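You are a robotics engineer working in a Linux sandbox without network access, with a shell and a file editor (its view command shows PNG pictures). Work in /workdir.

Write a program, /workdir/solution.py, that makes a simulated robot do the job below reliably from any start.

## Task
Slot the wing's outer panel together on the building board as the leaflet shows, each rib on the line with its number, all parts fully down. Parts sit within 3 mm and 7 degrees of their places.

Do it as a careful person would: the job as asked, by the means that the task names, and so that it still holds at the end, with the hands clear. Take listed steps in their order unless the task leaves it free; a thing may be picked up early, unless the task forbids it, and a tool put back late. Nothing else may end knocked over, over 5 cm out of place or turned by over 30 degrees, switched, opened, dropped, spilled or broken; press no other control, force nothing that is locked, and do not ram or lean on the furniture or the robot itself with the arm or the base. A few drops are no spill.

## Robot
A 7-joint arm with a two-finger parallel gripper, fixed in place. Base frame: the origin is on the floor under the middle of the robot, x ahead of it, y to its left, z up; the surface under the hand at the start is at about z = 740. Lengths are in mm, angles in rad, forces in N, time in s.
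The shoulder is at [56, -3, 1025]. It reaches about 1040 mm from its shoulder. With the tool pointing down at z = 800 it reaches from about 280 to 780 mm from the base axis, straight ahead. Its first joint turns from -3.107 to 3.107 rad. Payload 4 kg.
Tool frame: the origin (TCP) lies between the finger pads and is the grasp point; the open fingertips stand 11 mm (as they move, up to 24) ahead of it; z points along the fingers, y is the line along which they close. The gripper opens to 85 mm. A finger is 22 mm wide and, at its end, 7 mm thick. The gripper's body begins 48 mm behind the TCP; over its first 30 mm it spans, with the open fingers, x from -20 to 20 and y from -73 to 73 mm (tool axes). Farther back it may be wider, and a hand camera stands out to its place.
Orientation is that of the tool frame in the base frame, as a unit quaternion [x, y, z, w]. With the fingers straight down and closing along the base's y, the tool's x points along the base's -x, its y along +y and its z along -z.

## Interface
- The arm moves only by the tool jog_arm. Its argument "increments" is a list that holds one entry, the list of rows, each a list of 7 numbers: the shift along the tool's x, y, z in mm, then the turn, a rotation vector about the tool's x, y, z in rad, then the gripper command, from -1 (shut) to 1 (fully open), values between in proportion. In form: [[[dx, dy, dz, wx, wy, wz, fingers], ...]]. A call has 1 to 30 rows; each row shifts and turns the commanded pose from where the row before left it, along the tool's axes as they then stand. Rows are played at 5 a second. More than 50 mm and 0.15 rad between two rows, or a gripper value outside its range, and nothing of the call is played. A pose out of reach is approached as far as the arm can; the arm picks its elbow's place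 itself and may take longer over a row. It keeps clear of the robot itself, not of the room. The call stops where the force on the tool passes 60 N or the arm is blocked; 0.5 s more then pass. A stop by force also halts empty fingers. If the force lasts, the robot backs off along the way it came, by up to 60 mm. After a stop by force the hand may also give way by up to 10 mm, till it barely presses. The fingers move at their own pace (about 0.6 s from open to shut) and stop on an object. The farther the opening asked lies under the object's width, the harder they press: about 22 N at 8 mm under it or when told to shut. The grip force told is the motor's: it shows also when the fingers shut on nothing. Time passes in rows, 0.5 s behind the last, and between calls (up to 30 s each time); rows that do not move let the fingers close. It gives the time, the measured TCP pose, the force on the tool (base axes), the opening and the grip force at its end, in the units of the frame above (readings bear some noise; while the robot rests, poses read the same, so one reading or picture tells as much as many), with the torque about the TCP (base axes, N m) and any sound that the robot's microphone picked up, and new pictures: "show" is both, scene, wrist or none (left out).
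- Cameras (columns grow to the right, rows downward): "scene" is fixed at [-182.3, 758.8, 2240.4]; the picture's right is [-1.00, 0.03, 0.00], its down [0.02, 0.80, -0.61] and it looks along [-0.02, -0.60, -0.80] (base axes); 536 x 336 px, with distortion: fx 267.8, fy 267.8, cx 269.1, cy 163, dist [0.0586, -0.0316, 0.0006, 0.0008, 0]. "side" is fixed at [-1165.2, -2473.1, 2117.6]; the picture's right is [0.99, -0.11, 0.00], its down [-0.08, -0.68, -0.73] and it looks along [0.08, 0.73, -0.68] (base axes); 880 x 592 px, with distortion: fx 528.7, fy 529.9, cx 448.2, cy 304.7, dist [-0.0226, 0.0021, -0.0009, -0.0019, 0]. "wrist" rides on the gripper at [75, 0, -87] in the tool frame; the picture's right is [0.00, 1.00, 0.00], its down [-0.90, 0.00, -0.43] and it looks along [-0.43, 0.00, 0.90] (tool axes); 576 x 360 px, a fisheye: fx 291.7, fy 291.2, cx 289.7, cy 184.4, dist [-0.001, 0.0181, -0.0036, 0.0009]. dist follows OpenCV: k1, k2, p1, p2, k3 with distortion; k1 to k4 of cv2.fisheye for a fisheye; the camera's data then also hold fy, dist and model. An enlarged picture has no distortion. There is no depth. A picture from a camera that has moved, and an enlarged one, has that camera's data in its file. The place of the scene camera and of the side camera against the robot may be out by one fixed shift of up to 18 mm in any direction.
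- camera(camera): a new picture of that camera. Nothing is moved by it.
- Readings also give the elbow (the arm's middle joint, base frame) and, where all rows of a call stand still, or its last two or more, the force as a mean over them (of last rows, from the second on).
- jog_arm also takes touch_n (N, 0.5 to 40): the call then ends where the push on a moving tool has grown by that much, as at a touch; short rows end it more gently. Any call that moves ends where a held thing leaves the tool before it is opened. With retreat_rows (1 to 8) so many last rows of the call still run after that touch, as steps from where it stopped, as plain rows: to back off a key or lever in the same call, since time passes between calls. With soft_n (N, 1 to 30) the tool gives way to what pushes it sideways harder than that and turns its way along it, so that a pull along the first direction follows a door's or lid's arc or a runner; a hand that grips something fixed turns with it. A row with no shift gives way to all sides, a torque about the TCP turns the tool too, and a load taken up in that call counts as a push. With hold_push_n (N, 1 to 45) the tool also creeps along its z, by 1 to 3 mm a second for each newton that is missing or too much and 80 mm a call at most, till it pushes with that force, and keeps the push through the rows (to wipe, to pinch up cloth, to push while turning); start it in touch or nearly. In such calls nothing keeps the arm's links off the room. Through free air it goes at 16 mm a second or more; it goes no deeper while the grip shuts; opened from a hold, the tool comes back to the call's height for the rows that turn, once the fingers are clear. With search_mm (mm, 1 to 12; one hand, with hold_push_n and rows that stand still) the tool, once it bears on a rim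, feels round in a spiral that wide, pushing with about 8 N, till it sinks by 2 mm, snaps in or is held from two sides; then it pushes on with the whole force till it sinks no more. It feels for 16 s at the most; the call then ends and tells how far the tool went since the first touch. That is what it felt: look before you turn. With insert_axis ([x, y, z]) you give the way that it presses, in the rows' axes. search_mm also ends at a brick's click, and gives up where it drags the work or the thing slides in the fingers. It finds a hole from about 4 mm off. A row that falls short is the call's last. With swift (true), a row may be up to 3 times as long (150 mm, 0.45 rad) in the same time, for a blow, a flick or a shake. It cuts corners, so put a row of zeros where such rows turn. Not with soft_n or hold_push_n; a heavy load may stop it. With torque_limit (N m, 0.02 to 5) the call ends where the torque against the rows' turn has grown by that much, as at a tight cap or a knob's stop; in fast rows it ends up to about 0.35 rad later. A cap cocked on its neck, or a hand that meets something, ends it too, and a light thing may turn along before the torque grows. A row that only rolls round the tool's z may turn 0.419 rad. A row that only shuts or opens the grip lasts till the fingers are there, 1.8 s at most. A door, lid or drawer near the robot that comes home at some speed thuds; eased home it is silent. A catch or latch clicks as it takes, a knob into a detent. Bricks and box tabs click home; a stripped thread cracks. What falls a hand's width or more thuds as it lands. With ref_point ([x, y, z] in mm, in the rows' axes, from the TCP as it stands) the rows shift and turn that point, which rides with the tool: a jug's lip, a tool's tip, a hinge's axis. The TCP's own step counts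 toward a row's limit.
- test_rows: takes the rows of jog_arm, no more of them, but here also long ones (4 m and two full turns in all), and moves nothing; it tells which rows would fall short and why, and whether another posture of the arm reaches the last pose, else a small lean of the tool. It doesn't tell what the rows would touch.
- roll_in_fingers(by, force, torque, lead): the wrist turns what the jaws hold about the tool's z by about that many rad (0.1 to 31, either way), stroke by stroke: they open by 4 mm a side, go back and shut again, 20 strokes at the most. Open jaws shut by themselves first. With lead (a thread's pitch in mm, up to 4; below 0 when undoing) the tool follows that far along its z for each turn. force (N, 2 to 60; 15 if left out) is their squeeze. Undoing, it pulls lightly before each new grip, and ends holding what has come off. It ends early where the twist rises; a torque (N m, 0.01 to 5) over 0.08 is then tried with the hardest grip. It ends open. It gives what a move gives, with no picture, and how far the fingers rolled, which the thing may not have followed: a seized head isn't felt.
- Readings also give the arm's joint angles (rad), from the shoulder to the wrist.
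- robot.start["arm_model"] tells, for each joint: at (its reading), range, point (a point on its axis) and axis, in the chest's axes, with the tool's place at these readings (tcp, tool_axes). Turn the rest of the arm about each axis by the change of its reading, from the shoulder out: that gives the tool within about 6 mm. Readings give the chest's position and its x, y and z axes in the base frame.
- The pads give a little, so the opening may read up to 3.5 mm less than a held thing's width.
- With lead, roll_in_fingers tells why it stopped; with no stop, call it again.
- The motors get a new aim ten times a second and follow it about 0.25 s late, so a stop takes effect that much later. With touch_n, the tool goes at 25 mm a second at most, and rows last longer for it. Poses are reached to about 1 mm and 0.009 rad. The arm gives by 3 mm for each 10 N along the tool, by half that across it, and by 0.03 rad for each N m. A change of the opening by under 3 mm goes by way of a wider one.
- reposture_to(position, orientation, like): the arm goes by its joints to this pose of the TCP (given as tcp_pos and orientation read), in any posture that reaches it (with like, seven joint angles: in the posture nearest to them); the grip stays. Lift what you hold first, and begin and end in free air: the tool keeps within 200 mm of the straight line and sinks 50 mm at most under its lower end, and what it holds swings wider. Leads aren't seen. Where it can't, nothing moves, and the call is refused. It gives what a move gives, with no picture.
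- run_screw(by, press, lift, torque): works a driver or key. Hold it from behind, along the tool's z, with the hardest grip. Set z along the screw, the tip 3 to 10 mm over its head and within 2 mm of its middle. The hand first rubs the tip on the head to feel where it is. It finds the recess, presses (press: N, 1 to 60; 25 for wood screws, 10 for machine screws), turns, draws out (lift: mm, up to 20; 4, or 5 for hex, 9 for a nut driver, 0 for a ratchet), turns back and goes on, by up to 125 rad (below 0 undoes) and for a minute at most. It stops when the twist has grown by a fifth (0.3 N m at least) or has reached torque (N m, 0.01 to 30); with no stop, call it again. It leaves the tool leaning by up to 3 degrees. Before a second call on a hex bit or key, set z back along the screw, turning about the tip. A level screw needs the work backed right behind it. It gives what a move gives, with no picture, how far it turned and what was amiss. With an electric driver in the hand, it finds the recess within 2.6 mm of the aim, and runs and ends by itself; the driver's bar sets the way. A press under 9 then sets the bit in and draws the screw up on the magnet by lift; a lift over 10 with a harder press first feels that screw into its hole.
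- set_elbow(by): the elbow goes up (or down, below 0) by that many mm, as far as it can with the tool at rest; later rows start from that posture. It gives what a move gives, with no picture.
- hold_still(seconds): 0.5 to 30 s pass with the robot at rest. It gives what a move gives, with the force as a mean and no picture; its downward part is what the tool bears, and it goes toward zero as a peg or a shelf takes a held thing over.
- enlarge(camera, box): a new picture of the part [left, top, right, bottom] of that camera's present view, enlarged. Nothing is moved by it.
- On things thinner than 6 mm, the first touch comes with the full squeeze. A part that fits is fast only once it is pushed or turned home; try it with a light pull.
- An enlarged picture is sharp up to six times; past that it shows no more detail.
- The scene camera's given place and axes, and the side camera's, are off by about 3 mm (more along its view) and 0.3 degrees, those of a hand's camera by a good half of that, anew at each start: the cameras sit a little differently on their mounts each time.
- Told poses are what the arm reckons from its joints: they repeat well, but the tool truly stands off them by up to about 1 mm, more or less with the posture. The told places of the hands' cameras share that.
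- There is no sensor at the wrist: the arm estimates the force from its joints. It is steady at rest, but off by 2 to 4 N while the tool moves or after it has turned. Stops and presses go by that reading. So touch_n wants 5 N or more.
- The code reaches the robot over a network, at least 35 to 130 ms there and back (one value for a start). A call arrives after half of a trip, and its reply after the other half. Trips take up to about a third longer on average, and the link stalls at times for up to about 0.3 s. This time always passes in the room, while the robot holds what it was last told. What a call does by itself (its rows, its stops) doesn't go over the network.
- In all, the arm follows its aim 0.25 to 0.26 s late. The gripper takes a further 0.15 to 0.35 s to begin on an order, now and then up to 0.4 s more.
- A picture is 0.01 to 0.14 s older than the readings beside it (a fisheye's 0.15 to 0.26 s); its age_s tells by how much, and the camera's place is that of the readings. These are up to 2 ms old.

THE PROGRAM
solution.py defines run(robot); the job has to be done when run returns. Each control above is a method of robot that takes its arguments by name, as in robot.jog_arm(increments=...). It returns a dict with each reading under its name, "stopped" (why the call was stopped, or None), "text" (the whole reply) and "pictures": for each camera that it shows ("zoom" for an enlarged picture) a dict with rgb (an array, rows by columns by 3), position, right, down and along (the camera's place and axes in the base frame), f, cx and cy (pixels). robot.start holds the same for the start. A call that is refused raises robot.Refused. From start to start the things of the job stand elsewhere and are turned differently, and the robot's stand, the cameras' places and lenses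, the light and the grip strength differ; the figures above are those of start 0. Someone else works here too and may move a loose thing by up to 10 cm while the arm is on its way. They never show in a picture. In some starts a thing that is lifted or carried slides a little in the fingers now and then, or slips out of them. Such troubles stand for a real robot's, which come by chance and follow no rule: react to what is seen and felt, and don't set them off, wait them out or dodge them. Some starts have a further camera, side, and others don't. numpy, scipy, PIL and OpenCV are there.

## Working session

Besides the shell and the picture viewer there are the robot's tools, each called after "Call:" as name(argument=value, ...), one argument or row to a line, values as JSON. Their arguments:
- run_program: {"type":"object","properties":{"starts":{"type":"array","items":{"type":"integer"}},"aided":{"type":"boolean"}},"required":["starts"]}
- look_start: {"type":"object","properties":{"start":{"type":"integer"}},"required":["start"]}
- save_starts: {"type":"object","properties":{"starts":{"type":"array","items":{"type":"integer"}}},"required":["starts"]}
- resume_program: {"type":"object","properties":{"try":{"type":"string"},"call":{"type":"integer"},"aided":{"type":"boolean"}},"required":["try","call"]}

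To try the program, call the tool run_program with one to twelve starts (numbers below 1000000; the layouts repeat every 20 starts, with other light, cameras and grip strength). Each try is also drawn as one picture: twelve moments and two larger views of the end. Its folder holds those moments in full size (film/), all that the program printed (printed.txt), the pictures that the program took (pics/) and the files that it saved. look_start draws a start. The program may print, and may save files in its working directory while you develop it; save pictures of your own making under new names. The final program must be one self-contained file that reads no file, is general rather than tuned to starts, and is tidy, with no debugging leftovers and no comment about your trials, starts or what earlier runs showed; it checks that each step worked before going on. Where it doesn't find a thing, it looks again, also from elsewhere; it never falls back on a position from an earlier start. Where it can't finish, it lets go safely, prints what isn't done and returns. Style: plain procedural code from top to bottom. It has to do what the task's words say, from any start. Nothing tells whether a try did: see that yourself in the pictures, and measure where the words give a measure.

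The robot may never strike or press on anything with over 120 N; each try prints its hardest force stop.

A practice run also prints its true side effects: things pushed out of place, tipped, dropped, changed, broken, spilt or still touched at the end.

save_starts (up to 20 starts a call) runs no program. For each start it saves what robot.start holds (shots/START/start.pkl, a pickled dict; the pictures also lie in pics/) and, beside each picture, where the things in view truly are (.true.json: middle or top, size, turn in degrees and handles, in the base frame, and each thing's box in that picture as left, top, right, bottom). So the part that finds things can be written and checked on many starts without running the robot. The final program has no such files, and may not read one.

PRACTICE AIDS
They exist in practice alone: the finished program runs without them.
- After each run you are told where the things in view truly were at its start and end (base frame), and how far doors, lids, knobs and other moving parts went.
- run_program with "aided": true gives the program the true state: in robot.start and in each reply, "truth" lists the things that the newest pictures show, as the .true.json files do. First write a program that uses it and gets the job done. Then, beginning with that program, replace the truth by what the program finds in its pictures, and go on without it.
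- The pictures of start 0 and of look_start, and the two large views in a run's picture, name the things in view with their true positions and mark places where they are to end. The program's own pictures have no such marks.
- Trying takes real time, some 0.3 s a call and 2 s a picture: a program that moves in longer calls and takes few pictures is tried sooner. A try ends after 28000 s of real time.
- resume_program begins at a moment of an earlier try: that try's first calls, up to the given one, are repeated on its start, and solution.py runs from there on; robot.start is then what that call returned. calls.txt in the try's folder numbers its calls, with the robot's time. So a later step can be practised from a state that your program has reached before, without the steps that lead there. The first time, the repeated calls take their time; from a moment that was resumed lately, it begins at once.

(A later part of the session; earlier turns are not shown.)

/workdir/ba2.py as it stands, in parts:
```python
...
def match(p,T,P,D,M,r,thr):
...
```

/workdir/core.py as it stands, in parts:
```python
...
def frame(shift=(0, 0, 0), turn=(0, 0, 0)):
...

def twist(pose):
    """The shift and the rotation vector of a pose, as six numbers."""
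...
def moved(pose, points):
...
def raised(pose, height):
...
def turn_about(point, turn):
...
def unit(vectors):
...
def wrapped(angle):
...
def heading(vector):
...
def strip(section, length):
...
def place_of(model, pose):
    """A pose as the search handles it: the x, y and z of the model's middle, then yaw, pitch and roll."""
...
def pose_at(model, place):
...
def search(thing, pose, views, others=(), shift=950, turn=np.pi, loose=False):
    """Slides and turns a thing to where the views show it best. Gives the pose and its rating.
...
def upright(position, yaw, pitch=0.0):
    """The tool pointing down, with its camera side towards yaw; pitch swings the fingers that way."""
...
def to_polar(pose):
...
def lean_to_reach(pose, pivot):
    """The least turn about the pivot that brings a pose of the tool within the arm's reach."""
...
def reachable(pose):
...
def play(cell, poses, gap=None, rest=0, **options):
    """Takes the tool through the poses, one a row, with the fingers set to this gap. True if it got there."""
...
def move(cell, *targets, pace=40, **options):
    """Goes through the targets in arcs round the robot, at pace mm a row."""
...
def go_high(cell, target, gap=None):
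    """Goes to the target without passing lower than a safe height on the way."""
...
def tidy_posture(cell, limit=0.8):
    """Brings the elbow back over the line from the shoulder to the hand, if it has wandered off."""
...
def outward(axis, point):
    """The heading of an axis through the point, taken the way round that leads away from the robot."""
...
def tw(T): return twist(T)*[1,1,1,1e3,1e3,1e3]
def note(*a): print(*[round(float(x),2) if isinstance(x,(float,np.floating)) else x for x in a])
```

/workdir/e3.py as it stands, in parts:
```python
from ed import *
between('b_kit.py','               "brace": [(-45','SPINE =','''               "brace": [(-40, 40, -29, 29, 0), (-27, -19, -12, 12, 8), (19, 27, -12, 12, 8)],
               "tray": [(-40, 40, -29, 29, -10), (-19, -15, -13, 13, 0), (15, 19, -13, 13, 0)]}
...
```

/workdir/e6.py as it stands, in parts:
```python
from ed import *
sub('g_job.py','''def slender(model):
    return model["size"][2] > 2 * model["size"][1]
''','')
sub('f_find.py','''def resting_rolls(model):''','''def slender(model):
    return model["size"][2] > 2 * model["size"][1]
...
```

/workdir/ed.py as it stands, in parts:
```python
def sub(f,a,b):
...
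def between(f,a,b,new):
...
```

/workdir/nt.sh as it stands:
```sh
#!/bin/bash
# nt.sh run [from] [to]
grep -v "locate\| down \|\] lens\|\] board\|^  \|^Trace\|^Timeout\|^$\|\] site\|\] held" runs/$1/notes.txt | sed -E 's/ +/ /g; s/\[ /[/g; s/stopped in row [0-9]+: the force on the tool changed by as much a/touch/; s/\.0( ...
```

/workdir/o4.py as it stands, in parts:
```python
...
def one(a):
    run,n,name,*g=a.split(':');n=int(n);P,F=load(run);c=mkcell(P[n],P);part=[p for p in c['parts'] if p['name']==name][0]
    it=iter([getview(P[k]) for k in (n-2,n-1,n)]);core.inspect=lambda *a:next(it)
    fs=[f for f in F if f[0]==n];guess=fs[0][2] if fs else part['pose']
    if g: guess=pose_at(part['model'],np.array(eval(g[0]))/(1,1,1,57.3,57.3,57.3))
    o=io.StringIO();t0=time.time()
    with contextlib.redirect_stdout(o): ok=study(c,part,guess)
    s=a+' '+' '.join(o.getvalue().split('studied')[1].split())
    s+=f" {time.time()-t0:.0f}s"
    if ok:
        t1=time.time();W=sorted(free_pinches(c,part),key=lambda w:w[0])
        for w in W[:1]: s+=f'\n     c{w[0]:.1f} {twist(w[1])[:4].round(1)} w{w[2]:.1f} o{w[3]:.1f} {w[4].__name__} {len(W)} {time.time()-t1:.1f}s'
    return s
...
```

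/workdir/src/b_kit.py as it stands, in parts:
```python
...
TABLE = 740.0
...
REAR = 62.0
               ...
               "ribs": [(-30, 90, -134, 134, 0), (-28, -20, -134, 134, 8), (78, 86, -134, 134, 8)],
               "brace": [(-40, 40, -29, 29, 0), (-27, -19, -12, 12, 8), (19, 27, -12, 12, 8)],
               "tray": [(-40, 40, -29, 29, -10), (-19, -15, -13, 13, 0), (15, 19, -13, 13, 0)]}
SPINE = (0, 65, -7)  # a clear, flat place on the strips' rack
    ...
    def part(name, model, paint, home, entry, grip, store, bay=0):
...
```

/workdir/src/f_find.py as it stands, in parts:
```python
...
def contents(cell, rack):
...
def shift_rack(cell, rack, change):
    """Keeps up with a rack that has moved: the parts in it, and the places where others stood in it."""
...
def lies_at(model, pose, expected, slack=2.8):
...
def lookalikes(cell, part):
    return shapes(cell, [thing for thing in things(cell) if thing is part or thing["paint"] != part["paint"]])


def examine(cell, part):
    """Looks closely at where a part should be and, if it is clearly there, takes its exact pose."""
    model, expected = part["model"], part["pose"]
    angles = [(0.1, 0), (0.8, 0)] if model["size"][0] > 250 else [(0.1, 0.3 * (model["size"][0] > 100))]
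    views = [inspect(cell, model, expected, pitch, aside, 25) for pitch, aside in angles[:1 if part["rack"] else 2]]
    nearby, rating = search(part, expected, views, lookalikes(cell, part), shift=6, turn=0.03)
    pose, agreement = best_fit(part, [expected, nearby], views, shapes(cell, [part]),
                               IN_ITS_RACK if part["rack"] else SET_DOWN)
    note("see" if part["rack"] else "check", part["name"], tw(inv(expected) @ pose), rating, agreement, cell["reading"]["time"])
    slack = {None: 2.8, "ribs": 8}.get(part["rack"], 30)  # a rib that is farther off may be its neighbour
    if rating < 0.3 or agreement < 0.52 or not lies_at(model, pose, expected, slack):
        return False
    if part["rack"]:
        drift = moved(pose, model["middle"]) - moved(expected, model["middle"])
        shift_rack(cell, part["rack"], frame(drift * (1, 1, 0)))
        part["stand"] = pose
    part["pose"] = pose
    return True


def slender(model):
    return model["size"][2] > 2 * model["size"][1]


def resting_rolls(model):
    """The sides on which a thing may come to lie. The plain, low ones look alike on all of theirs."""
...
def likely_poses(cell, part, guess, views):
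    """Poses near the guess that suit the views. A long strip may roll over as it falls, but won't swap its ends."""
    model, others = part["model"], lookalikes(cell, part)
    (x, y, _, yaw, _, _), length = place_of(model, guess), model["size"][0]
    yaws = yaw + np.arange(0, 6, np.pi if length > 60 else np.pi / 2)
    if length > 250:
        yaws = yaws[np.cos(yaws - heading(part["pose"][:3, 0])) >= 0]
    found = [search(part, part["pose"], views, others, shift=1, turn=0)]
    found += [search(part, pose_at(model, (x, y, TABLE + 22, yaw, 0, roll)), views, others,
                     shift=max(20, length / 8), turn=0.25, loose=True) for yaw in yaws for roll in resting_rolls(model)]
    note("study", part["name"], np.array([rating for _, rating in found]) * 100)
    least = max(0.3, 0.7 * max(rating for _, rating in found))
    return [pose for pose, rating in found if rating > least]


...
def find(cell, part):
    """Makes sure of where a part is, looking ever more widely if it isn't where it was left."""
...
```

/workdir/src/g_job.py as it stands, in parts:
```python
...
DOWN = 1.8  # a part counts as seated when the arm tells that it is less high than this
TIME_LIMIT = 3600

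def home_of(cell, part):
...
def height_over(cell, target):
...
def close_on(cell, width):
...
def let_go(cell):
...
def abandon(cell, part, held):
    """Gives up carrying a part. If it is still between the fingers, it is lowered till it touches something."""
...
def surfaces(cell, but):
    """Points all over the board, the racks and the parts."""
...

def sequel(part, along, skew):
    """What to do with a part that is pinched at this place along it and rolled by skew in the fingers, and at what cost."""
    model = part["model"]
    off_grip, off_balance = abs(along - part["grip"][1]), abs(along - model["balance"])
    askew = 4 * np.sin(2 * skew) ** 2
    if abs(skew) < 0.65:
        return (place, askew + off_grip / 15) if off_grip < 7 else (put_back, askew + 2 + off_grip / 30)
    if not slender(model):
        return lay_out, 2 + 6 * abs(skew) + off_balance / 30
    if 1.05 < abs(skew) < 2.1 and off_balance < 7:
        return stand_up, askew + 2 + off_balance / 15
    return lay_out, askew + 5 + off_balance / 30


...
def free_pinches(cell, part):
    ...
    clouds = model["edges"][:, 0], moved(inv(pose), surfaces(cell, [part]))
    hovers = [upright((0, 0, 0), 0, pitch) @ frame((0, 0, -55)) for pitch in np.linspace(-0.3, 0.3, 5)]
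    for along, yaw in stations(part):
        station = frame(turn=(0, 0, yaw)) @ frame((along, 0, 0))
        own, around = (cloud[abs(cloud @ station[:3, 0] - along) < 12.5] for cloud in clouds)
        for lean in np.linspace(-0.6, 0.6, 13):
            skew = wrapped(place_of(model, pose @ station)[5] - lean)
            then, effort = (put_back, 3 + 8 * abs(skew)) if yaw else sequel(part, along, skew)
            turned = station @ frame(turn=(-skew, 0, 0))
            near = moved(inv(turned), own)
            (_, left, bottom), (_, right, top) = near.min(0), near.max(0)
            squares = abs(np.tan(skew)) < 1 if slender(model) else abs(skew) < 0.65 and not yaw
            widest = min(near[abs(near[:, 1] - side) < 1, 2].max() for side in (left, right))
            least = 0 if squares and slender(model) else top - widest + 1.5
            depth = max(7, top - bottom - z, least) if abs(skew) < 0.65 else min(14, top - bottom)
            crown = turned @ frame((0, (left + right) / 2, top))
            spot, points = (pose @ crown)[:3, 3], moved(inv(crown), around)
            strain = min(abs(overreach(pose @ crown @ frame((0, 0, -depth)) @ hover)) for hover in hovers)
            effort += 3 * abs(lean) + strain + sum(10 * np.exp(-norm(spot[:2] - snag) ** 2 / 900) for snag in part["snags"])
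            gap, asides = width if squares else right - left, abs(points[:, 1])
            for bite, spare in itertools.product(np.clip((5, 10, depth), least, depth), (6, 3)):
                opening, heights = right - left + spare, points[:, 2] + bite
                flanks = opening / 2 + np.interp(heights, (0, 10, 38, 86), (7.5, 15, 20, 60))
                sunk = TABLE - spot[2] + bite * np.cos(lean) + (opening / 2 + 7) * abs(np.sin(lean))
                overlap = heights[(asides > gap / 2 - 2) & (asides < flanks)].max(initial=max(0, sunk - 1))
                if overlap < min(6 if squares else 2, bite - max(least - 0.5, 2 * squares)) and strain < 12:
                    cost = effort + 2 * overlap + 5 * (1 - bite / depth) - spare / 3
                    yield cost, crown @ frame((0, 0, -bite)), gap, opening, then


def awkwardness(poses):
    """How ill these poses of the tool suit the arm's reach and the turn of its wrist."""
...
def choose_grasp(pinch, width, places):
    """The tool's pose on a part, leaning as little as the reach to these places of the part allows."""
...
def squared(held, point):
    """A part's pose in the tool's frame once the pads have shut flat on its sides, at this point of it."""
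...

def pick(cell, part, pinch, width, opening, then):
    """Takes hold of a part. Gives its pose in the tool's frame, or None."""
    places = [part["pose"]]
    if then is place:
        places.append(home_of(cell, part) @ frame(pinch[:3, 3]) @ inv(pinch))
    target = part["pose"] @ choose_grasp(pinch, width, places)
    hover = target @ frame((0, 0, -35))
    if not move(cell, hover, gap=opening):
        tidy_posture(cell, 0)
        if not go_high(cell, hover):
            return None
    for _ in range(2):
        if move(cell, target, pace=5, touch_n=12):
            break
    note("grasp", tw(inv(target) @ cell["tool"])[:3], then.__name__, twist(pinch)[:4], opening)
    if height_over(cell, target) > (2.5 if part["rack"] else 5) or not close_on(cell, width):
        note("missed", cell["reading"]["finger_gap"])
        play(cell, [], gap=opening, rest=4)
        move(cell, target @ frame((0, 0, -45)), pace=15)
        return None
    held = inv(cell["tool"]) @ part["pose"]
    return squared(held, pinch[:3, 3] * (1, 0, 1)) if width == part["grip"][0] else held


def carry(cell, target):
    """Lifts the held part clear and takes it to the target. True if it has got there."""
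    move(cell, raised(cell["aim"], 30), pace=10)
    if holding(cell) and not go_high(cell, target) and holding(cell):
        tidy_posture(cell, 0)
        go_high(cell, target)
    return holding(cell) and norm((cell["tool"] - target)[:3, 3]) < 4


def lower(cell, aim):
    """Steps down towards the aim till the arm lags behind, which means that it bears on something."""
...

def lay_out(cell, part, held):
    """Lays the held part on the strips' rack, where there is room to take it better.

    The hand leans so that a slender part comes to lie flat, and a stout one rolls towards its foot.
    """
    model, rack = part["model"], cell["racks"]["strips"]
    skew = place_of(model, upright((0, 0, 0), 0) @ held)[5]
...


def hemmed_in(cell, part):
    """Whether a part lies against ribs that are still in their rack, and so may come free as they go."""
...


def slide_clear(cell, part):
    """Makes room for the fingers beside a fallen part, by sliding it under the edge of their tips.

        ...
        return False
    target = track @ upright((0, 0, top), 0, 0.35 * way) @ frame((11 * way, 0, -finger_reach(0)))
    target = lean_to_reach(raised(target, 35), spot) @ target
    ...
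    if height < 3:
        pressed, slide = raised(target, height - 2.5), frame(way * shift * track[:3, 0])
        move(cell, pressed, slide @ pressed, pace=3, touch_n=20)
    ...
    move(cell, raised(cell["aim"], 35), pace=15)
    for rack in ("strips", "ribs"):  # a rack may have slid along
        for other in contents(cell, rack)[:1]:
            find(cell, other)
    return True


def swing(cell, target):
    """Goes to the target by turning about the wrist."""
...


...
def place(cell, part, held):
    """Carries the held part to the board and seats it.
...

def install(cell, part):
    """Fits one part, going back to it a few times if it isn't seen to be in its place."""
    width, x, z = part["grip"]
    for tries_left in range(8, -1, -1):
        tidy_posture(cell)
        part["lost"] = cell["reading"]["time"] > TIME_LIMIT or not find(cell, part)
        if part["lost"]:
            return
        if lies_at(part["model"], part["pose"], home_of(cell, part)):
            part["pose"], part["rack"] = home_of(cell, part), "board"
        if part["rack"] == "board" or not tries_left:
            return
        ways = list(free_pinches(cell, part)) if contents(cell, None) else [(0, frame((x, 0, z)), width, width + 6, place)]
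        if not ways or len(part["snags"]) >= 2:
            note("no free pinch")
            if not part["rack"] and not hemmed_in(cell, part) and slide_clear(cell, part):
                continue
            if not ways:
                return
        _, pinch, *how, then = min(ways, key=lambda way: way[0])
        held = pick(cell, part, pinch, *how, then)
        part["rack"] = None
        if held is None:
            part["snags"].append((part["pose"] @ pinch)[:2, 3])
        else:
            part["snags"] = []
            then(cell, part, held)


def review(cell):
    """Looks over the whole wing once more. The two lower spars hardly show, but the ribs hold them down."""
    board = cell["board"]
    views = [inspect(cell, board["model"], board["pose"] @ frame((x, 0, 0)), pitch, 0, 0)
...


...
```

View /workdir/pics/a.png

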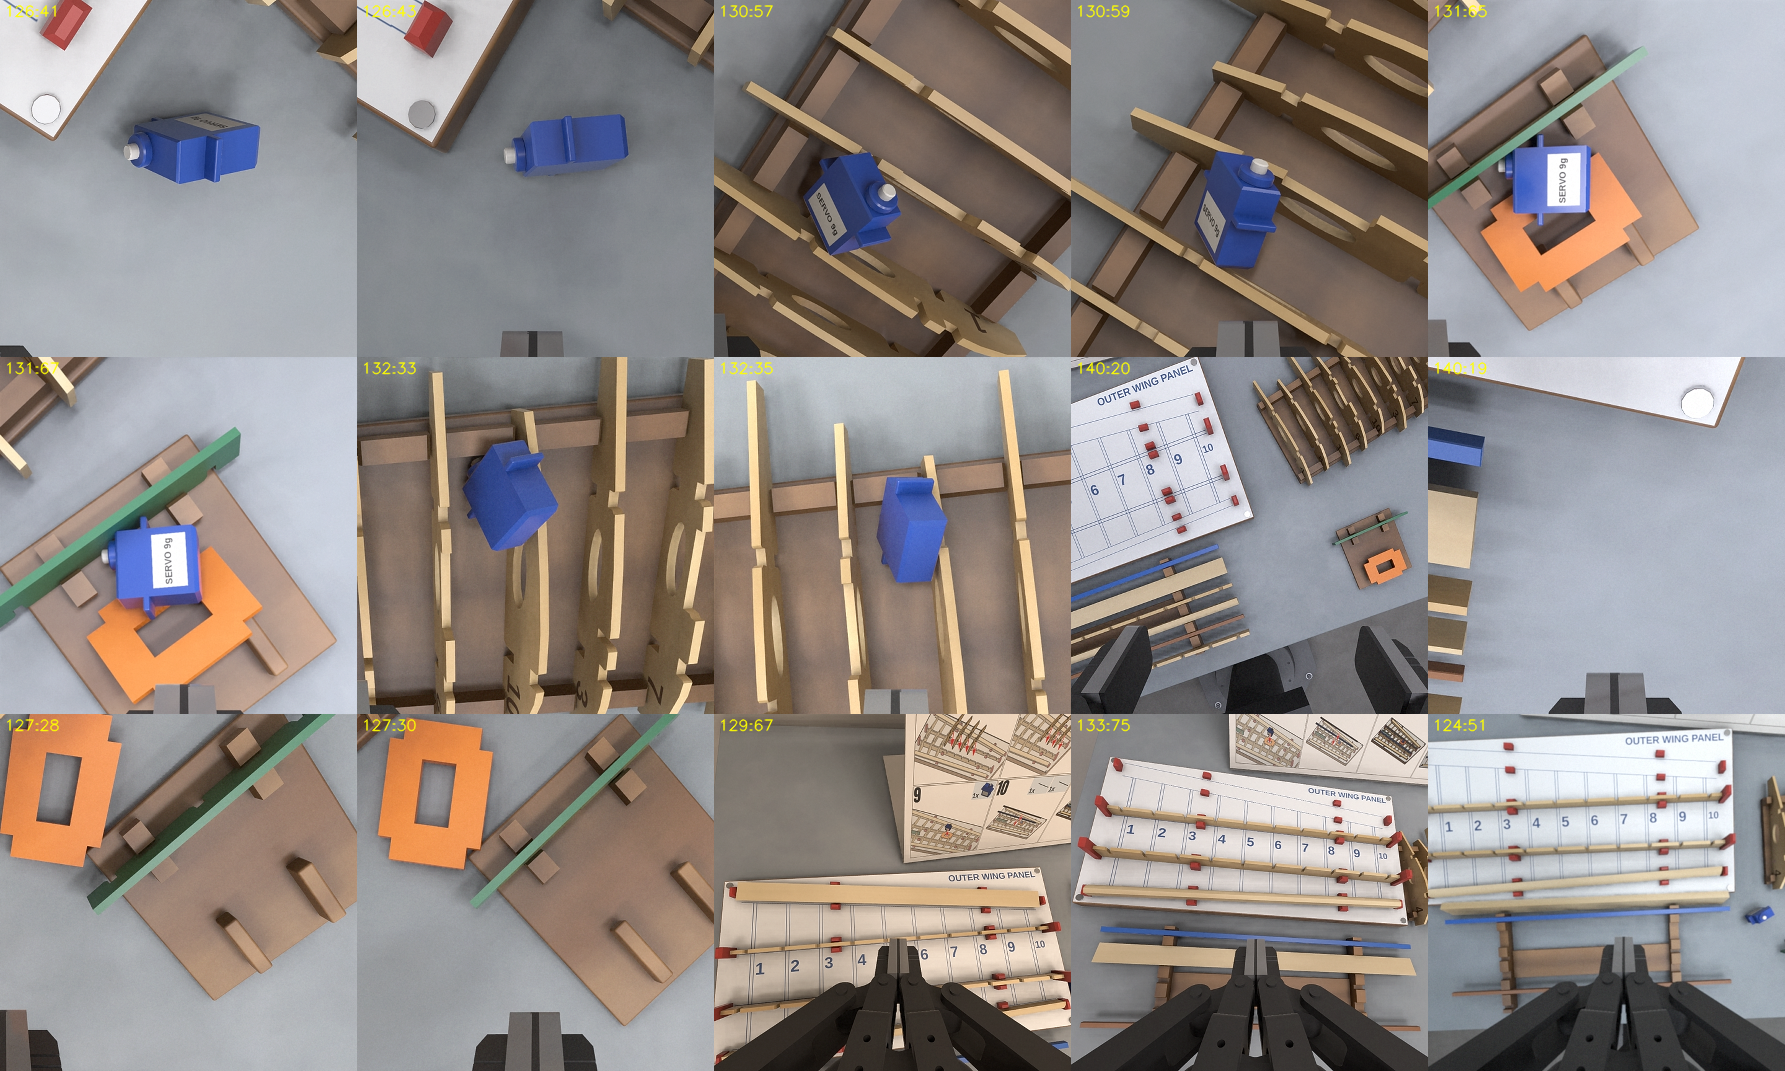

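```bash
cd /workdir && python3 - <<'E'
import glob,re,collections,numpy as np
D=collections.defaultdict(list)
for f in glob.glob('runs/02[468]*/notes.txt'):
    last=''
    for l in open(f):
        m=re.match(r'\[\d+\] (seated|check|review|held) ([a-z ]+)',l)
        if not m: continue
        k,n=m.groups();n=n.strip()
        if k=='check' and last=='seated': D[n,'check'].append(float(l.split()[-2]))
        if k=='review': D[n,'review'].append(float(l.split()[-2]))
        if k=='held': D[n,'held'].append(float(l.split()[-1]))
        last=k
for k in sorted(D): v=np.sort(D[k]);print(k,len(v),v[:6],np.median(v))
E
OMP_NUM_THREADS=1 python3 o4.py "029_start125:66:main spar" "029_start127:30:servo tray"; ./nt.sh 029_start125 59 73 150 | grep -v study; OMP_NUM_THREADS=1 python3 sb.py 4 0.8 029_start125:65 029_start124:72 029_start131:75 029_start132:77
```

```text
('brace', 'check') 12 [0.95 0.95 0.97 0.98 0.98 0.98] 0.985
('brace', 'held') 13 [0.79 0.85 0.9  0.9  0.92 0.95] 0.96
('brace', 'review') 13 [0.   0.71 0.77 0.77 0.77 0.78] 0.79
('leading edge', 'check') 17 [0.75 0.79 0.82 0.84 0.85 0.85] 0.86
('leading edge', 'held') 17 [0.88 0.93 0.94 0.95 0.96 0.96] 0.96
('leading edge', 'review') 13 [0.39 0.71 0.72 0.73 0.75 0.76] 0.78
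('main spar', 'check') 17 [0.61 0.62 0.63 0.64 0.67 0.67] 0.69
('main spar', 'held') 17 [0.67 0.7  0.72 0.73 0.75 0.75] 0.78
('rear spar', 'check') 18 [0.58 0.62 0.62 0.64 0.64 0.64] 0.645
('rear spar', 'held') 18 [0.72 0.75 0.76 0.77 0.8  0.83] 0.84
('rib', 'check') 213 [0.65 0.65 0.66 0.66 0.68 0.68] 0.85
('rib', 'held') 281 [0.7  0.72 0.76 0.77 0.78 0.78] 0.91
('rib', 'review') 130 [0.   0.23 0.24 0.26 0.36 0.54] 0.74
('servo', 'check') 12 [0.61 0.63 0.65 0.67 0.67 0.74] 0.78
('servo', 'held') 12 [0.53 0.6  0.6  0.65 0.65 0.75] 0.765
('servo', 'review') 13 [0.   0.31 0.37 0.48 0.52 0.54] 0.55
('servo tray', 'check') 11 [0.95 0.95 0.95 0.96 0.97 0.97] 0.97
('servo tray', 'held') 12 [0.48 0.78 0.93 0.95 0.95 0.97] 0.975
('servo tray', 'review') 13 [0.   0.   0.76 0.8  0.81 0.81] 0.82
('thin spar cap', 'check') 12 [0.65 0.67 0.67 0.67 0.69 0.69] 0.695
('thin spar cap', 'held') 12 [0.92 0.93 0.95 0.95 0.96 0.96] 0.96
('thin spar cap', 'review') 13 [0.73 0.76 0.76 0.77 0.77 0.77] 0.79
('top spar', 'check') 12 [0.63 0.68 0.69 0.69 0.71 0.74] 0.745
('top spar', 'held') 14 [0.9  0.9  0.93 0.96 0.96 0.96] 0.98
('top spar', 'review') 13 [0.79 0.8  0.81 0.81 0.81 0.82] 0.83
('trailing edge', 'check') 17 [0.67 0.73 0.75 0.76 0.78 0.78] 0.82
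('trailing edge', 'held') 18 [0.45 0.91 0.97 0.97 0.98 0.98] 1.0
('trailing edge', 'review') 13 [0.5  0.5  0.76 0.76 0.78 0.79] 0.8
029_start125:66:main spar [266.19 570.87 763.26 -45.98 0.06 -0.24] 0.7 0 6s
     c2.2 [60.  0.  3.  0.] w4.0 o10.1 put_back 3956 0.7s
029_start127:30:servo tray [594.95 263.66 743.37 0.93 2.4 -3.63] 0.93 0 5s
[59] studied [266.4 569.9 762. -44.6 0. -56.5] 0.83 635.9
[59] grasp [0.5 -0.6 0.3] stand_up [0. 2.8 7.9 1.2] 24.18
[59] missed 10.4
[61] check main spar [-0.6 0.5 0.3 12.6 2.7 -0.4] 0.51 0.77 665.2
[61] grasp [-0.3 0.3 0.1] lay_out [-55. 5.6 5.2 1. ] 23.13
[61] missed 8.0
[63] check main spar [1.4 1.7 2.7 0.1 18.6 -12.2] 0.22 0.3 685.1
[66] studied [266.2 570.9 763.3 -46. 0.1 -0.2] 0.71 695.5
[66] no free pinch
[66] slide [0. 0. -9.] [0. 0. 9.] -1 45
[67] see rear spar [-0.2 0. -0. 0.9 -0.4 1.2] 0.7 0.71 726.3
[68] see rib 1 [0.4 -0.3 0.3 -1.6 -0.1 1. ] 0.69 0.8 730.6
[70] check main spar [-8.6 1. 0. 0.4 0.7 -1.2] 0.44 0.69 736.5
[73] studied [292.3 545.3 763.1 -46.1 0.1 0.2] 0.67 745.6
[73] limit
[73] cpu 229.75
```

View /workdir/pics/a.png

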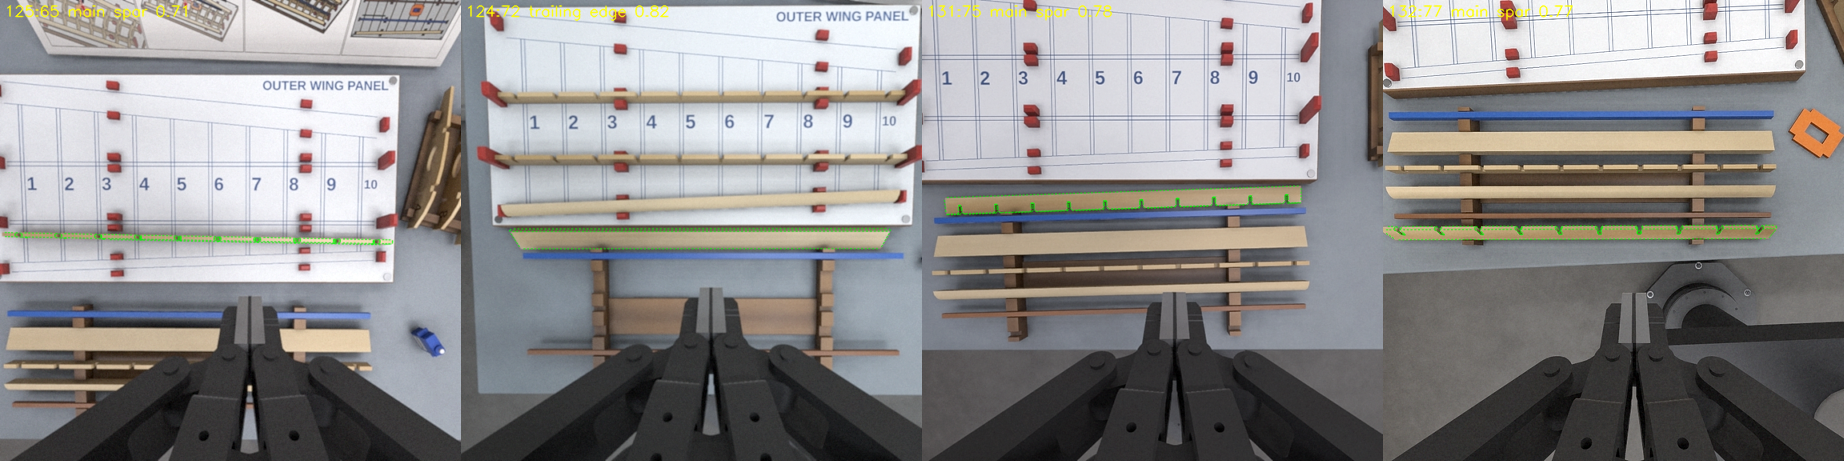

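```bash
cd /workdir && cp -r src src_029 && cat > e7.py <<'E'
from ed import *
sub('b_kit.py','(-40, 40, -29, 29, 0)','(-40, 40, -13, 13, 0)')
sub('b_kit.py','(-40, 40, -29, 29, -10)','(-40, 40, -17, 17, -10)')
sub('f_find.py','''def slender(model):
    return model["size"][2] > 2 * model["size"][1]


''','')
sub('f_find.py','''def examine(cell, part):''','''def slender(model):
    return model["size"][2] > 2 * model["size"][1]


def examine(cell, part):''')
sub('f_find.py','''    if rating < 0.3 or agreement < 0.52 or not''','''    may_roll = not part["rack"] and not slender(model) and model["size"][2] > 7  # and then still looks much the same
    if rating < 0.3 or agreement < (0.72 if may_roll else 0.52) or not''')
between('f_find.py','    yaws = yaw + np.arange','    note("study"','''    yaws = yaw + np.arange(0, 6, np.pi if length > 60 else np.pi / 2)
    tilts = [(0, roll) for roll in resting_rolls(model)]
    if length > 250:
        yaws = yaws[np.cos(yaws - heading(part["pose"][:3, 0])) >= 0]
    if length < 40:
        tilts += itertools.product((-1.2, -0.6, 0.6, 1.2), (0, np.pi))
    found = [search(part, part["pose"], views, others, shift=1, turn=0)]
    found += [search(part, pose_at(model, (x, y, TABLE + 22, yaw, *tilt)), views, others, shift=max(20, length / 8),
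                     turn=max(0.25, 20 / length), loose=True) for yaw in yaws for tilt in tilts]
''')
sub('f_find.py','''    least = max(0.3, 0.7 * max(rating for _, rating in found))
    return [pose for pose, rating in found if rating > least]''','''    found.sort(key=lambda result: -result[1])
    return [pose for pose, rating in found[:14] if rating > max(0.3, 0.7 * found[0][1])]''')
between('g_job.py','def sequel','            turned = station @','''def sequel(part, station, skew):
    """What to do with a part that is pinched at this station and rolled by skew in the fingers, and at what cost."""
    model, (along, _, _, _, tip, crosswise) = part["model"], twist(station)
    off_grip, off_balance = abs(along - part["grip"][1]), abs(along - model["balance"])
    askew = 4 * np.sin(2 * skew) ** 2
    if abs(tip) > 0.1:
        return lay_out, askew + 3 + 4 * abs(tip) + 20 * abs(skew)
    if abs(crosswise) > 0.1:
        return put_back, askew + 3
    if abs(skew) < 0.65:
        ready = off_grip < 7 and pads_square(model, skew)
        return (place, askew + off_grip / 15) if ready else (put_back, askew + 2 + off_grip / 30)
    if not slender(model):
        return lay_out, 2 + 6 * abs(skew) + off_balance / 30
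    if 1.05 < abs(skew) < 2.1 and off_balance < 7:
        return stand_up, askew + 2 + off_balance / 15
    return lay_out, askew + 5 + off_balance / 30


def pads_square(model, skew):
    """Whether the pads come to lie flat on the sides of a part that is rolled by skew between them."""
    return abs(np.tan(skew)) < 1 if slender(model) else abs(skew) < 0.16


def stations(part):
    """Frames on a part along whose y the fingers may close.

    The tray may also be taken by its ends, and the servo when it has tipped over onto one of its own.
    """
    (length, width, _), middle = part["model"]["size"], part["model"]["middle"]
    if width > 30:
        options = [frame(turn=(0, 0, yaw)) @ frame((x, 0, 0)) for yaw in (0, np.pi / 2) for x in (0, -10, 10, -18, 18)]
    elif length < 40:
        options = [turn_about(middle, (0, tip, 0)) for tip in np.linspace(-2.2, 2.2, 23)]
    else:
        options = [frame((x, 0, 0)) for x in part["grip"][1] + np.arange(-190, 191, 5)
                   if abs(x - middle[0]) < length / 2 - 3]
    return [station for station in options if abs((part["pose"] @ station)[2, 0]) < 0.45]


def free_pinches(cell, part):
    """The ways to take a part that leave the fingers room, when things lie out of order.

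    Each is a cost, the frame on the part that the fingertips go to, the width, the opening to come with,
    and the sequel. Unless the pads turn a slender part square to them, they must get past its widest points.
    """
    model, pose, (width, _, z) = part["model"], part["pose"], part["grip"]
    clouds = model["edges"][:, 0], moved(inv(pose), surfaces(cell, [part]))
    hovers = [upright((0, 0, 0), 0, pitch) @ frame((0, 0, -55)) for pitch in np.linspace(-0.3, 0.3, 5)]
    for station in stations(part):
        own, around = (cloud[abs((cloud - station[:3, 3]) @ station[:3, 0]) < 12.5] for cloud in clouds)
        for lean in np.linspace(-0.6, 0.6, 13):
            skew = wrapped(place_of(model, pose @ station)[5] - lean)
            then, effort = sequel(part, station, skew)
''')
sub('g_job.py','squares = abs(np.tan(skew)) < 1 if slender(model) else abs(skew) < 0.65 and not yaw','squares = pads_square(model, skew) and station[1, 1] > 0.5')
sub('g_job.py','''            effort += 3 * abs(lean) + strain + sum(10 * np.exp(-norm(spot[:2] - snag) ** 2 / 900) for snag in part["snags"])
''','''            effort += 3 * abs(lean) + sum(10 * np.exp(-norm(spot[:2] - snag) ** 2 / 900) for snag in part["snags"])
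''')
sub('g_job.py','cost = effort + 2 * overlap','cost = effort + strain + 2 * overlap')
between('g_job.py','def pick(','def carry','''def usual_pinch(part):
    width, x, z = part["grip"]
    return frame((x, 0, z)), width, width + 6


def pick(cell, part, pinch, width, opening, then):
    """Takes hold of a part. Gives its pose in the tool's frame, or None, and what to do with it."""
    model, thickness, places = part["model"], part["grip"][0], [part["pose"]]
    if then is place:
        places.append(home_of(cell, part) @ frame(pinch[:3, 3]) @ inv(pinch))
    target = part["pose"] @ choose_grasp(pinch, width, places)
    hover = target @ frame((0, 0, -35))
    if not move(cell, hover, gap=opening):
        tidy_posture(cell, 0)
        if not go_high(cell, hover):
            return None, None
    for _ in range(2):
        if move(cell, target, pace=5, touch_n=12):
            break
    note("grasp", tw(inv(target) @ cell["tool"])[:3], then.__name__, twist(pinch)[:4], opening)
    if height_over(cell, target) < (2.5 if part["rack"] else 5):
        caught, held = close_on(cell, width), inv(cell["tool"]) @ part["pose"]
        if caught:
            return squared(held, pinch[:3, 3] * (1, 0, 1)) if width == thickness else held, then
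        if slender(model) and width != thickness and close_on(cell, thickness):  # the pads have reared it up
            note("reared", held[2, 2])
            lower_edge = np.array([pinch[0, 3], 0, model["size"][2] * (held[2, 2] > 0)])
            return squared(held, lower_edge), lay_out if held[2, 2] > 0 else put_back
    note("missed", cell["reading"]["finger_gap"])
    play(cell, [], gap=opening, rest=4)
    move(cell, target @ frame((0, 0, -45)), pace=15)
    return None, None


''')
between('g_job.py','def lay_out(','def hemmed_in','''def within_lean(model, pose, held):
    """The pose nearest to this one that the hand can lean far enough to give a held part, down to the same level."""
    fingers, middle = (pose @ inv(held))[:3, 2], moved(pose, model["middle"])
    excess = max(0, np.arctan2(norm(fingers[:2]), -fingers[2]) - 0.7)
    tilted = turn_about(middle, excess * unit(np.cross(fingers, (0, 0, -1)))) @ pose
    tilted = lean_to_reach(raised(tilted @ inv(held), 20), middle) @ tilted
    return raised(tilted, moved(pose, model["corners"])[:, 2].min() - moved(tilted, model["corners"])[:, 2].min())


def lay_out(cell, part, held):
    """Lays the held part where there is room to take it better, so that it tumbles flat or onto its foot.

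    That is the middle of the board for the two lower spars, their own bays for the other strips, and else the spine.
    """
    model, rack = part["model"], cell["racks"]["strips"]
    flat = slender(model) and (abs(held[2, 1]) > 0.3 or held[2, 2] > 0.9)
    site, turns = rack @ frame(SPINE), (0, np.pi)
    if part["store"] == "strips":
        site, turns = cell["board"]["pose"] @ frame((0, REAR / 2, 0)) if flat else part["stand"], (0,)
    poses = [pose_at(model, (*moved(site, (0, 0, model["size"][1 if flat else 2] / 2)), heading(site[:3, 0]) + turn, 0, roll))
             for turn in turns for roll in ((-np.pi / 2, np.pi / 2) if flat else (0,))]
    options = [(pose, within_lean(model, pose, held)) for pose in poses]
    _, pose = min(options, key=lambda pair: 100 * norm(twist(inv(pair[0]) @ pair[1])[3:]) + awkwardness([pair[1] @ inv(held)]))
    target = pose @ inv(held)
    if carry(cell, reachable(raised(target, 40))):
        move(cell, raised(target, lower(cell, target) + 1))
        note("laid", height_over(cell, target), *place_of(model, pose)[4:])
        part["pose"] = pose
        let_go(cell)
    else:
        abandon(cell, part, held)


def draw_back_rack(cell, part):
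    """Draws the strips' rack back a little, by the last strip in it, if a part lies between it and the board."""
    rack, cap = cell["racks"]["strips"], cell["parts"][-1]
    x, y, _ = moved(inv(rack) @ part["pose"], part["model"]["middle"])
    edge = moved(inv(rack) @ cell["board"]["pose"], (0, -64, 0))[1]
    if not (cap["rack"] == "strips" and abs(x) < 200 and 122 < y < edge < 172 and find(cell, cap)):
        return False
    if pick(cell, cap, *usual_pinch(cap), put_back)[0] is None:
        return False
    before = cell["tool"]
    move(cell, frame(max(-33, edge - 190) * rack[:3, 1]) @ cell["aim"], pace=3, touch_n=25)
    note("drawn", edge, (cell["tool"] - before)[:3, 3])
    shift_rack(cell, "strips", frame((cell["tool"] - before)[:3, 3] * (1, 1, 0)))
    let_go(cell)
    find(cell, cap)
    return True


''')
between('g_job.py','def slide_clear','    target = track @ upright','''def way_out(cell, part):
    """A frame in the middle of a fallen part, and how far along its x the part should slide to leave the fingers room.

    One that lies flat goes sideways, away from what is nearest. A strip that can't do so goes
    lengthwise, so that one of its ends comes to stand free.
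    """
    model, pose, length = part["model"], part["pose"], part["model"]["size"][0]
    spot = moved(pose, (model["balance"], *model["middle"][1:]))
    around = surfaces(cell, [part])
    around = around[around[:, 2] > spot[2]]
    track = frame(spot, (0, 0, outward(np.cross(pose[:3, 0], (0, 0, 1)), spot)))
    half, _, top = moved(inv(track) @ pose, model["edges"][abs(model["edges"][:, 0, 0] - model["balance"]) < 8, 0]).max(0)
    x, y, _ = moved(inv(track), around).T
    walls = x[abs(y) < (length / 2 if length > 250 else 18)]
    room = {side: min(side * walls[side * walls > 0], default=99) - half for side in (-1, 1)}
    way = max(room, key=room.get)
    shift = min(max(24 - room[-way], 15), (room[way] - min(room[-way], 24)) / 2) if top < 10 else 0
    if length > 250 and shift < 8:
        track = frame(spot, (0, 0, outward(pose[:3, 0], spot)))
        x, y, _ = moved(inv(track), around).T
        way, shift = min((-1, 1), key=lambda side: np.sum(np.hypot(side * x - length / 2 - 30, y) < 35)), 45
    return raised(track, top), way * shift


def slide_clear(cell, part):
    """Slides a fallen part under the edge of the fingertips to where it can be taken. False if it has no way to go."""
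    track, shift = way_out(cell, part)
    spot, way = track[:3, 3], np.sign(shift)
    note("slide", np.array([0, 0, TABLE]), spot, way, shift)
    if abs(shift) < 3:
        return False
''')
sub('g_job.py','target = track @ upright((0, 0, top), 0, 0.35 * way)','target = track @ upright((0, 0, 0), 0, 0.35 * way)')
sub('g_job.py','frame(way * shift * track[:3, 0])','frame(shift * track[:3, 0])')
between('g_job.py','    for rack in ("strips", "ribs"):  # a rack may','def swing','''    for rack in ("strips", "ribs"):  # a rack may have slid along
        for other in contents(cell, rack)[:1]:
            find(cell, other)
    return True


''')
between('g_job.py','def install(','def review','''def install(cell, part):
    """Fits one part, going back to it a few times if it isn't seen to be in its place."""
    for tries_left in range(8, -1, -1):
        tidy_posture(cell)
        before = part["pose"]
        part["lost"] = cell["reading"]["time"] > TIME_LIMIT or not find(cell, part)
        if part["lost"]:
            return
        if lies_at(part["model"], part["pose"], home_of(cell, part)):
            part["pose"], part["rack"] = home_of(cell, part), "board"
        if part["rack"] == "board" or not tries_left:
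            return
        if not lies_at(part["model"], part["pose"], before, 8):
            part["snags"] = part["snags"][-1:]
        ways = list(free_pinches(cell, part)) if contents(cell, None) else [(0, *usual_pinch(part), place)]
        if not ways or len(part["snags"]) >= 2:
            note("no free pinch")
            if not part["rack"] and (draw_back_rack(cell, part) or not hemmed_in(cell, part) and slide_clear(cell, part)):
                continue
            if not ways:
                return
        _, pinch, *how = min(ways, key=lambda way: way[0])
        held, then = pick(cell, part, pinch, *how)
        part["rack"] = None
        if held is None:
            part["snags"].append((part["pose"] @ pinch)[:2, 3])
        else:
            part["snags"] = []
            then(cell, part, held)


''')
sub('g_job.py','TIME_LIMIT = 3600','TIME_LIMIT = 1800')
E
python3 e7.py && ./build.sh && cat >> o4.py <<'E'
E
python3 - <<'E'
s=open('/workdir/o4.py').read()
s=s.replace("{twist(w[1])[:4].round(1)}","{twist(w[1]).round(1)}")
s=s.replace("    return s\n","""    if ok:
        s+=f' way {way_out(c,part)[1]:.0f}'
        if W and W[0][4] is lay_out:
            held=inv(choose_grasp(W[0][1],W[0][2],[part['pose']]))
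            if W[0][2]==part['grip'][0]: held=squared(held,W[0][1][:3,3]*(1,0,1))
            T=[];core.carry=lambda c,t:T.append(t);core.abandon=lambda *a:0;lay_out(c,part,held)
            s+=f' lay {to_polar(T[0]).round(2).tolist()} part {place_of(part["model"],raised(T[0],-40)@held)[2:].round(2).tolist()}'
    return s
""")
open('/workdir/o4.py','w').write(s)
E
OMP_NUM_THREADS=1 python3 o4.py "029_start126:43:servo" "029_start130:59:servo" "029_start132:35:servo" "029_start131:67:servo" "029_start130:46:servo" "029_start125:40:servo" "029_start127:30:servo tray" "029_start127:68:rear spar" "029_start132:73:main spar" "029_start131:76:main spar" "029_start124:52:trailing edge" "029_start129:63:trailing edge" "029_start133:72:leading edge" "029_start129:48:leading edge" "029_start140:83:leading edge" "028_start121:51:rib 3"
```

```text
multiprocessing.pool.RemoteTraceback: 
"""
Traceback (most recent call last):
  File "/workdir/o4.py", line 26, in one
    with contextlib.redirect_stdout(o): ok=study(c,part,guess)
                                           ~~~~~^^^^^^^^^^^^^^
  File "/workdir/core.py", line 967, in study
    pose, agreement = settle(part, likely_poses(cell, part, guess, views), views, shapes(cell, [part]))
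                                   ~~~~~~~~~~~~^^^^^^^^^^^^^^^^^^^^^^^^^^
  File "/workdir/core.py", line 932, in likely_poses
    found += [search(part, pose_at(model, (x, y, TABLE + 22, yaw, *tilt)), views, others, shift=max(20, length / 8),
              ~~~~~~^^^^^^^^^^^^^^^^^^^^^^^^^^^^^^^^^^^^^^^^^^^^^^^^^^^^^^^^^^^^^^^^^^^^^^^^^^^^^^^^^^^^^^^^^^^^^^^^
  File "/workdir/core.py", line 506, in search
    start, marks, finer = place_of(model, pose), top_marks(model, pose, 24), top_marks(model, pose, 80)
                                                 ~~~~~~~~~^^^^^^^^^^^^^^^^^
  File "/workdir/core.py", line 430, in top_marks
    weights = np.concatenate([np.full(len(kind), share / len(kind)) for kind, share in zip(kinds, (0.6, 0.4))])
                                                 ~~~~~~^~~~~~~~~~~
ZeroDivisionError: float division by zero
"""

The above exception was the direct cause of the following exception:

Traceback (most recent call last):
  File "/workdir/o4.py", line 41, in <module>
    with Pool(2) as p: print('\n'.join(p.map(one,sys.argv[1:],1)))
                                       ~~~~~^^^^^^^^^^^^^^^^^^^^
ZeroDivisionError: float division by zero
```

```bash
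cd /workdir && ls && wc -l src/*.py && cat build.sh final.sh && grep -n "def top_marks" -A40 src/d_search.py
```

```text
ba.py
ba2.py
build.sh
cal0.pkl
cal1.py
cases.py
core.py
dev.py
dr.py
dv.py
e1.py
e2.py
e3.py
e4.py
e5.py
e6.py
e7.py
ed.py
final.sh
found.pkl
hard.sh
keep_015.py
lib0.py
m1.py
m2.pkl
m2.py
m3.py
m4.py
m5.py
m6.py
m7.py
mkres.py
mont.py
nt.sh
o1.py
o2.py
o3.py
o4.py
o5.py
o6.py
o7.py
pics
q1.py
q2.py
q3.py
q4.py
q5.py
q6.py
q7.py
q8.py
q9.py
rd.py
rk.py
runs
sb.py
shots
show.py
solution.py
src
src_010
src_012
src_015
src_026
src_029
start0
summ.py
t1.py
t2.py
t3.py
v1.py
v2.py
v3.py
v4.py
v5.py
v6.py
v7.py
v8.py
  157 src/a_geom.py
  121 src/b_kit.py
  136 src/c_see.py
  118 src/d_search.py
  177 src/e_arm.py
  299 src/f_find.py
  495 src/g_job.py
   98 src/z_dev.py
 1601 total
#!/bin/bash
cd /workdir; cat src/[a-y]_*.py > core.py; cat src/[a-z]_*.py > solution.py
cat >> core.py <<'F'
def tw(T): return twist(T)*[1,1,1,1e3,1e3,1e3]
def note(*a): print(*[round(float(x),2) if isinstance(x,(float,np.floating)) else x for x in a])
F
python3 -c "import core"
#!/bin/bash
cd /workdir; cat src/[a-y]_*.py | grep -v '^ *\(note\|trouble\|snap\)(' > solution.py; python3 -c "import solution"; python3 -m pyflakes solution.py 2>&1 | head; wc solution.py; awk 'length>124' solution.py | wc -l
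7:def top_marks(model, pose, count):
8-    """What a model shows from above, about its middle: points on it, points just off it, and weighted edges."""
9-    skin, edges, up, itself = model["skin"], model["edges"], pose[2, :3], [(model, np.eye(4))]
10-    skin = thinned(skin[skin[:, 1] @ up > 0.5], 3 * count)
11-    on = skin[~hidden(skin[:, 0] + 0.5 * skin[:, 1], 1e4 * up, itself), 0][:count]
12-    edges = edges[((edges[:, 2:] @ up).max(1) > 0.5) & ((edges[:, 2:] @ up).min(1) < 0.5)]
13-    edges = edges[~hidden(edges[:, 0] + 0.5 * (edges[:, 2] + edges[:, 3]), 1e4 * up, itself)]
14-    lengthwise = abs(edges[:, 1, 0]) > 0.5
15-    kinds = [thinned(edges[lengthwise], count), thinned(edges[~lengthwise], count // 2)]
16-    weights = np.concatenate([np.full(len(kind), share / len(kind)) for kind, share in zip(kinds, (0.6, 0.4))])
17-    edges = np.concatenate(kinds)
18-    off = edges[:, 0] + 3 * unit(np.cross(up, np.cross(edges[:, 2] + edges[:, 3], up)))
19-    off = thinned(off[~hidden(off - 30 * up, 1e4 * up, itself)], count // 2)
20-    return {"points": np.concatenate([on, off, edges[:, 0], edges[:, 0] + edges[:, 1]]) - model["middle"],
21-            "cuts": np.cumsum([len(on), len(off), len(edges)]), "weights": weights}
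22-
23-
24-def uncovered(view, obstacles):
25-    """1 for the pixels that are clear of the obstacles and of a border round them, else 0."""
26-    free = np.ones(view["size"][::-1], np.float32)
27-    for model, pose in obstacles:
28-        for solid in model["solids"]:
29-            corners = moved(inv(view["eye"]) @ pose, solid["corners"])
30-            hull = cv2.convexHull(to_pixels(view, corners).clip(-2e4, 2e4).round().astype(np.int32))
31-            border = int(3 * view["f"] / max(150, corners[:, 2].mean())) + 1
32-            cv2.polylines(cv2.fillConvexPoly(free, hull, 0), [hull], True, 0, border)
33-    return free
34-
35-
36-def clue_map(view, paint, others):
37-    """Channels: how much of the paint shows, the edges' grain (two), and what is in sight off the other things."""
38-    seen = uncovered(view, [*others, *view["screens"]])
39-    return np.dstack([likeness(view, paint), view["grain"], seen]) * seen[..., None]
40-
41-
42-def painted_spots(view, clues, height):
43-    """Where a paint shows, taken to be at this height. The parts that are drawn on the leaflet are left out."""
44-    rows, columns = np.nonzero(clues[..., 0] > 0.5)
45-    rays = np.c_[(np.c_[columns, rows] - view["centre"]) / view["f"], np.ones(len(rows))] @ view["eye"][:3, :3].T
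46-    spots, board = view["eye"][:3, 3] + rays * (height - view["eye"][2, 3]) / rays[:, 2:], view["board"]["pose"]
47-    return spots if board is None else spots[moved(inv(board), spots)[:, 1] < LEAFLET]
```

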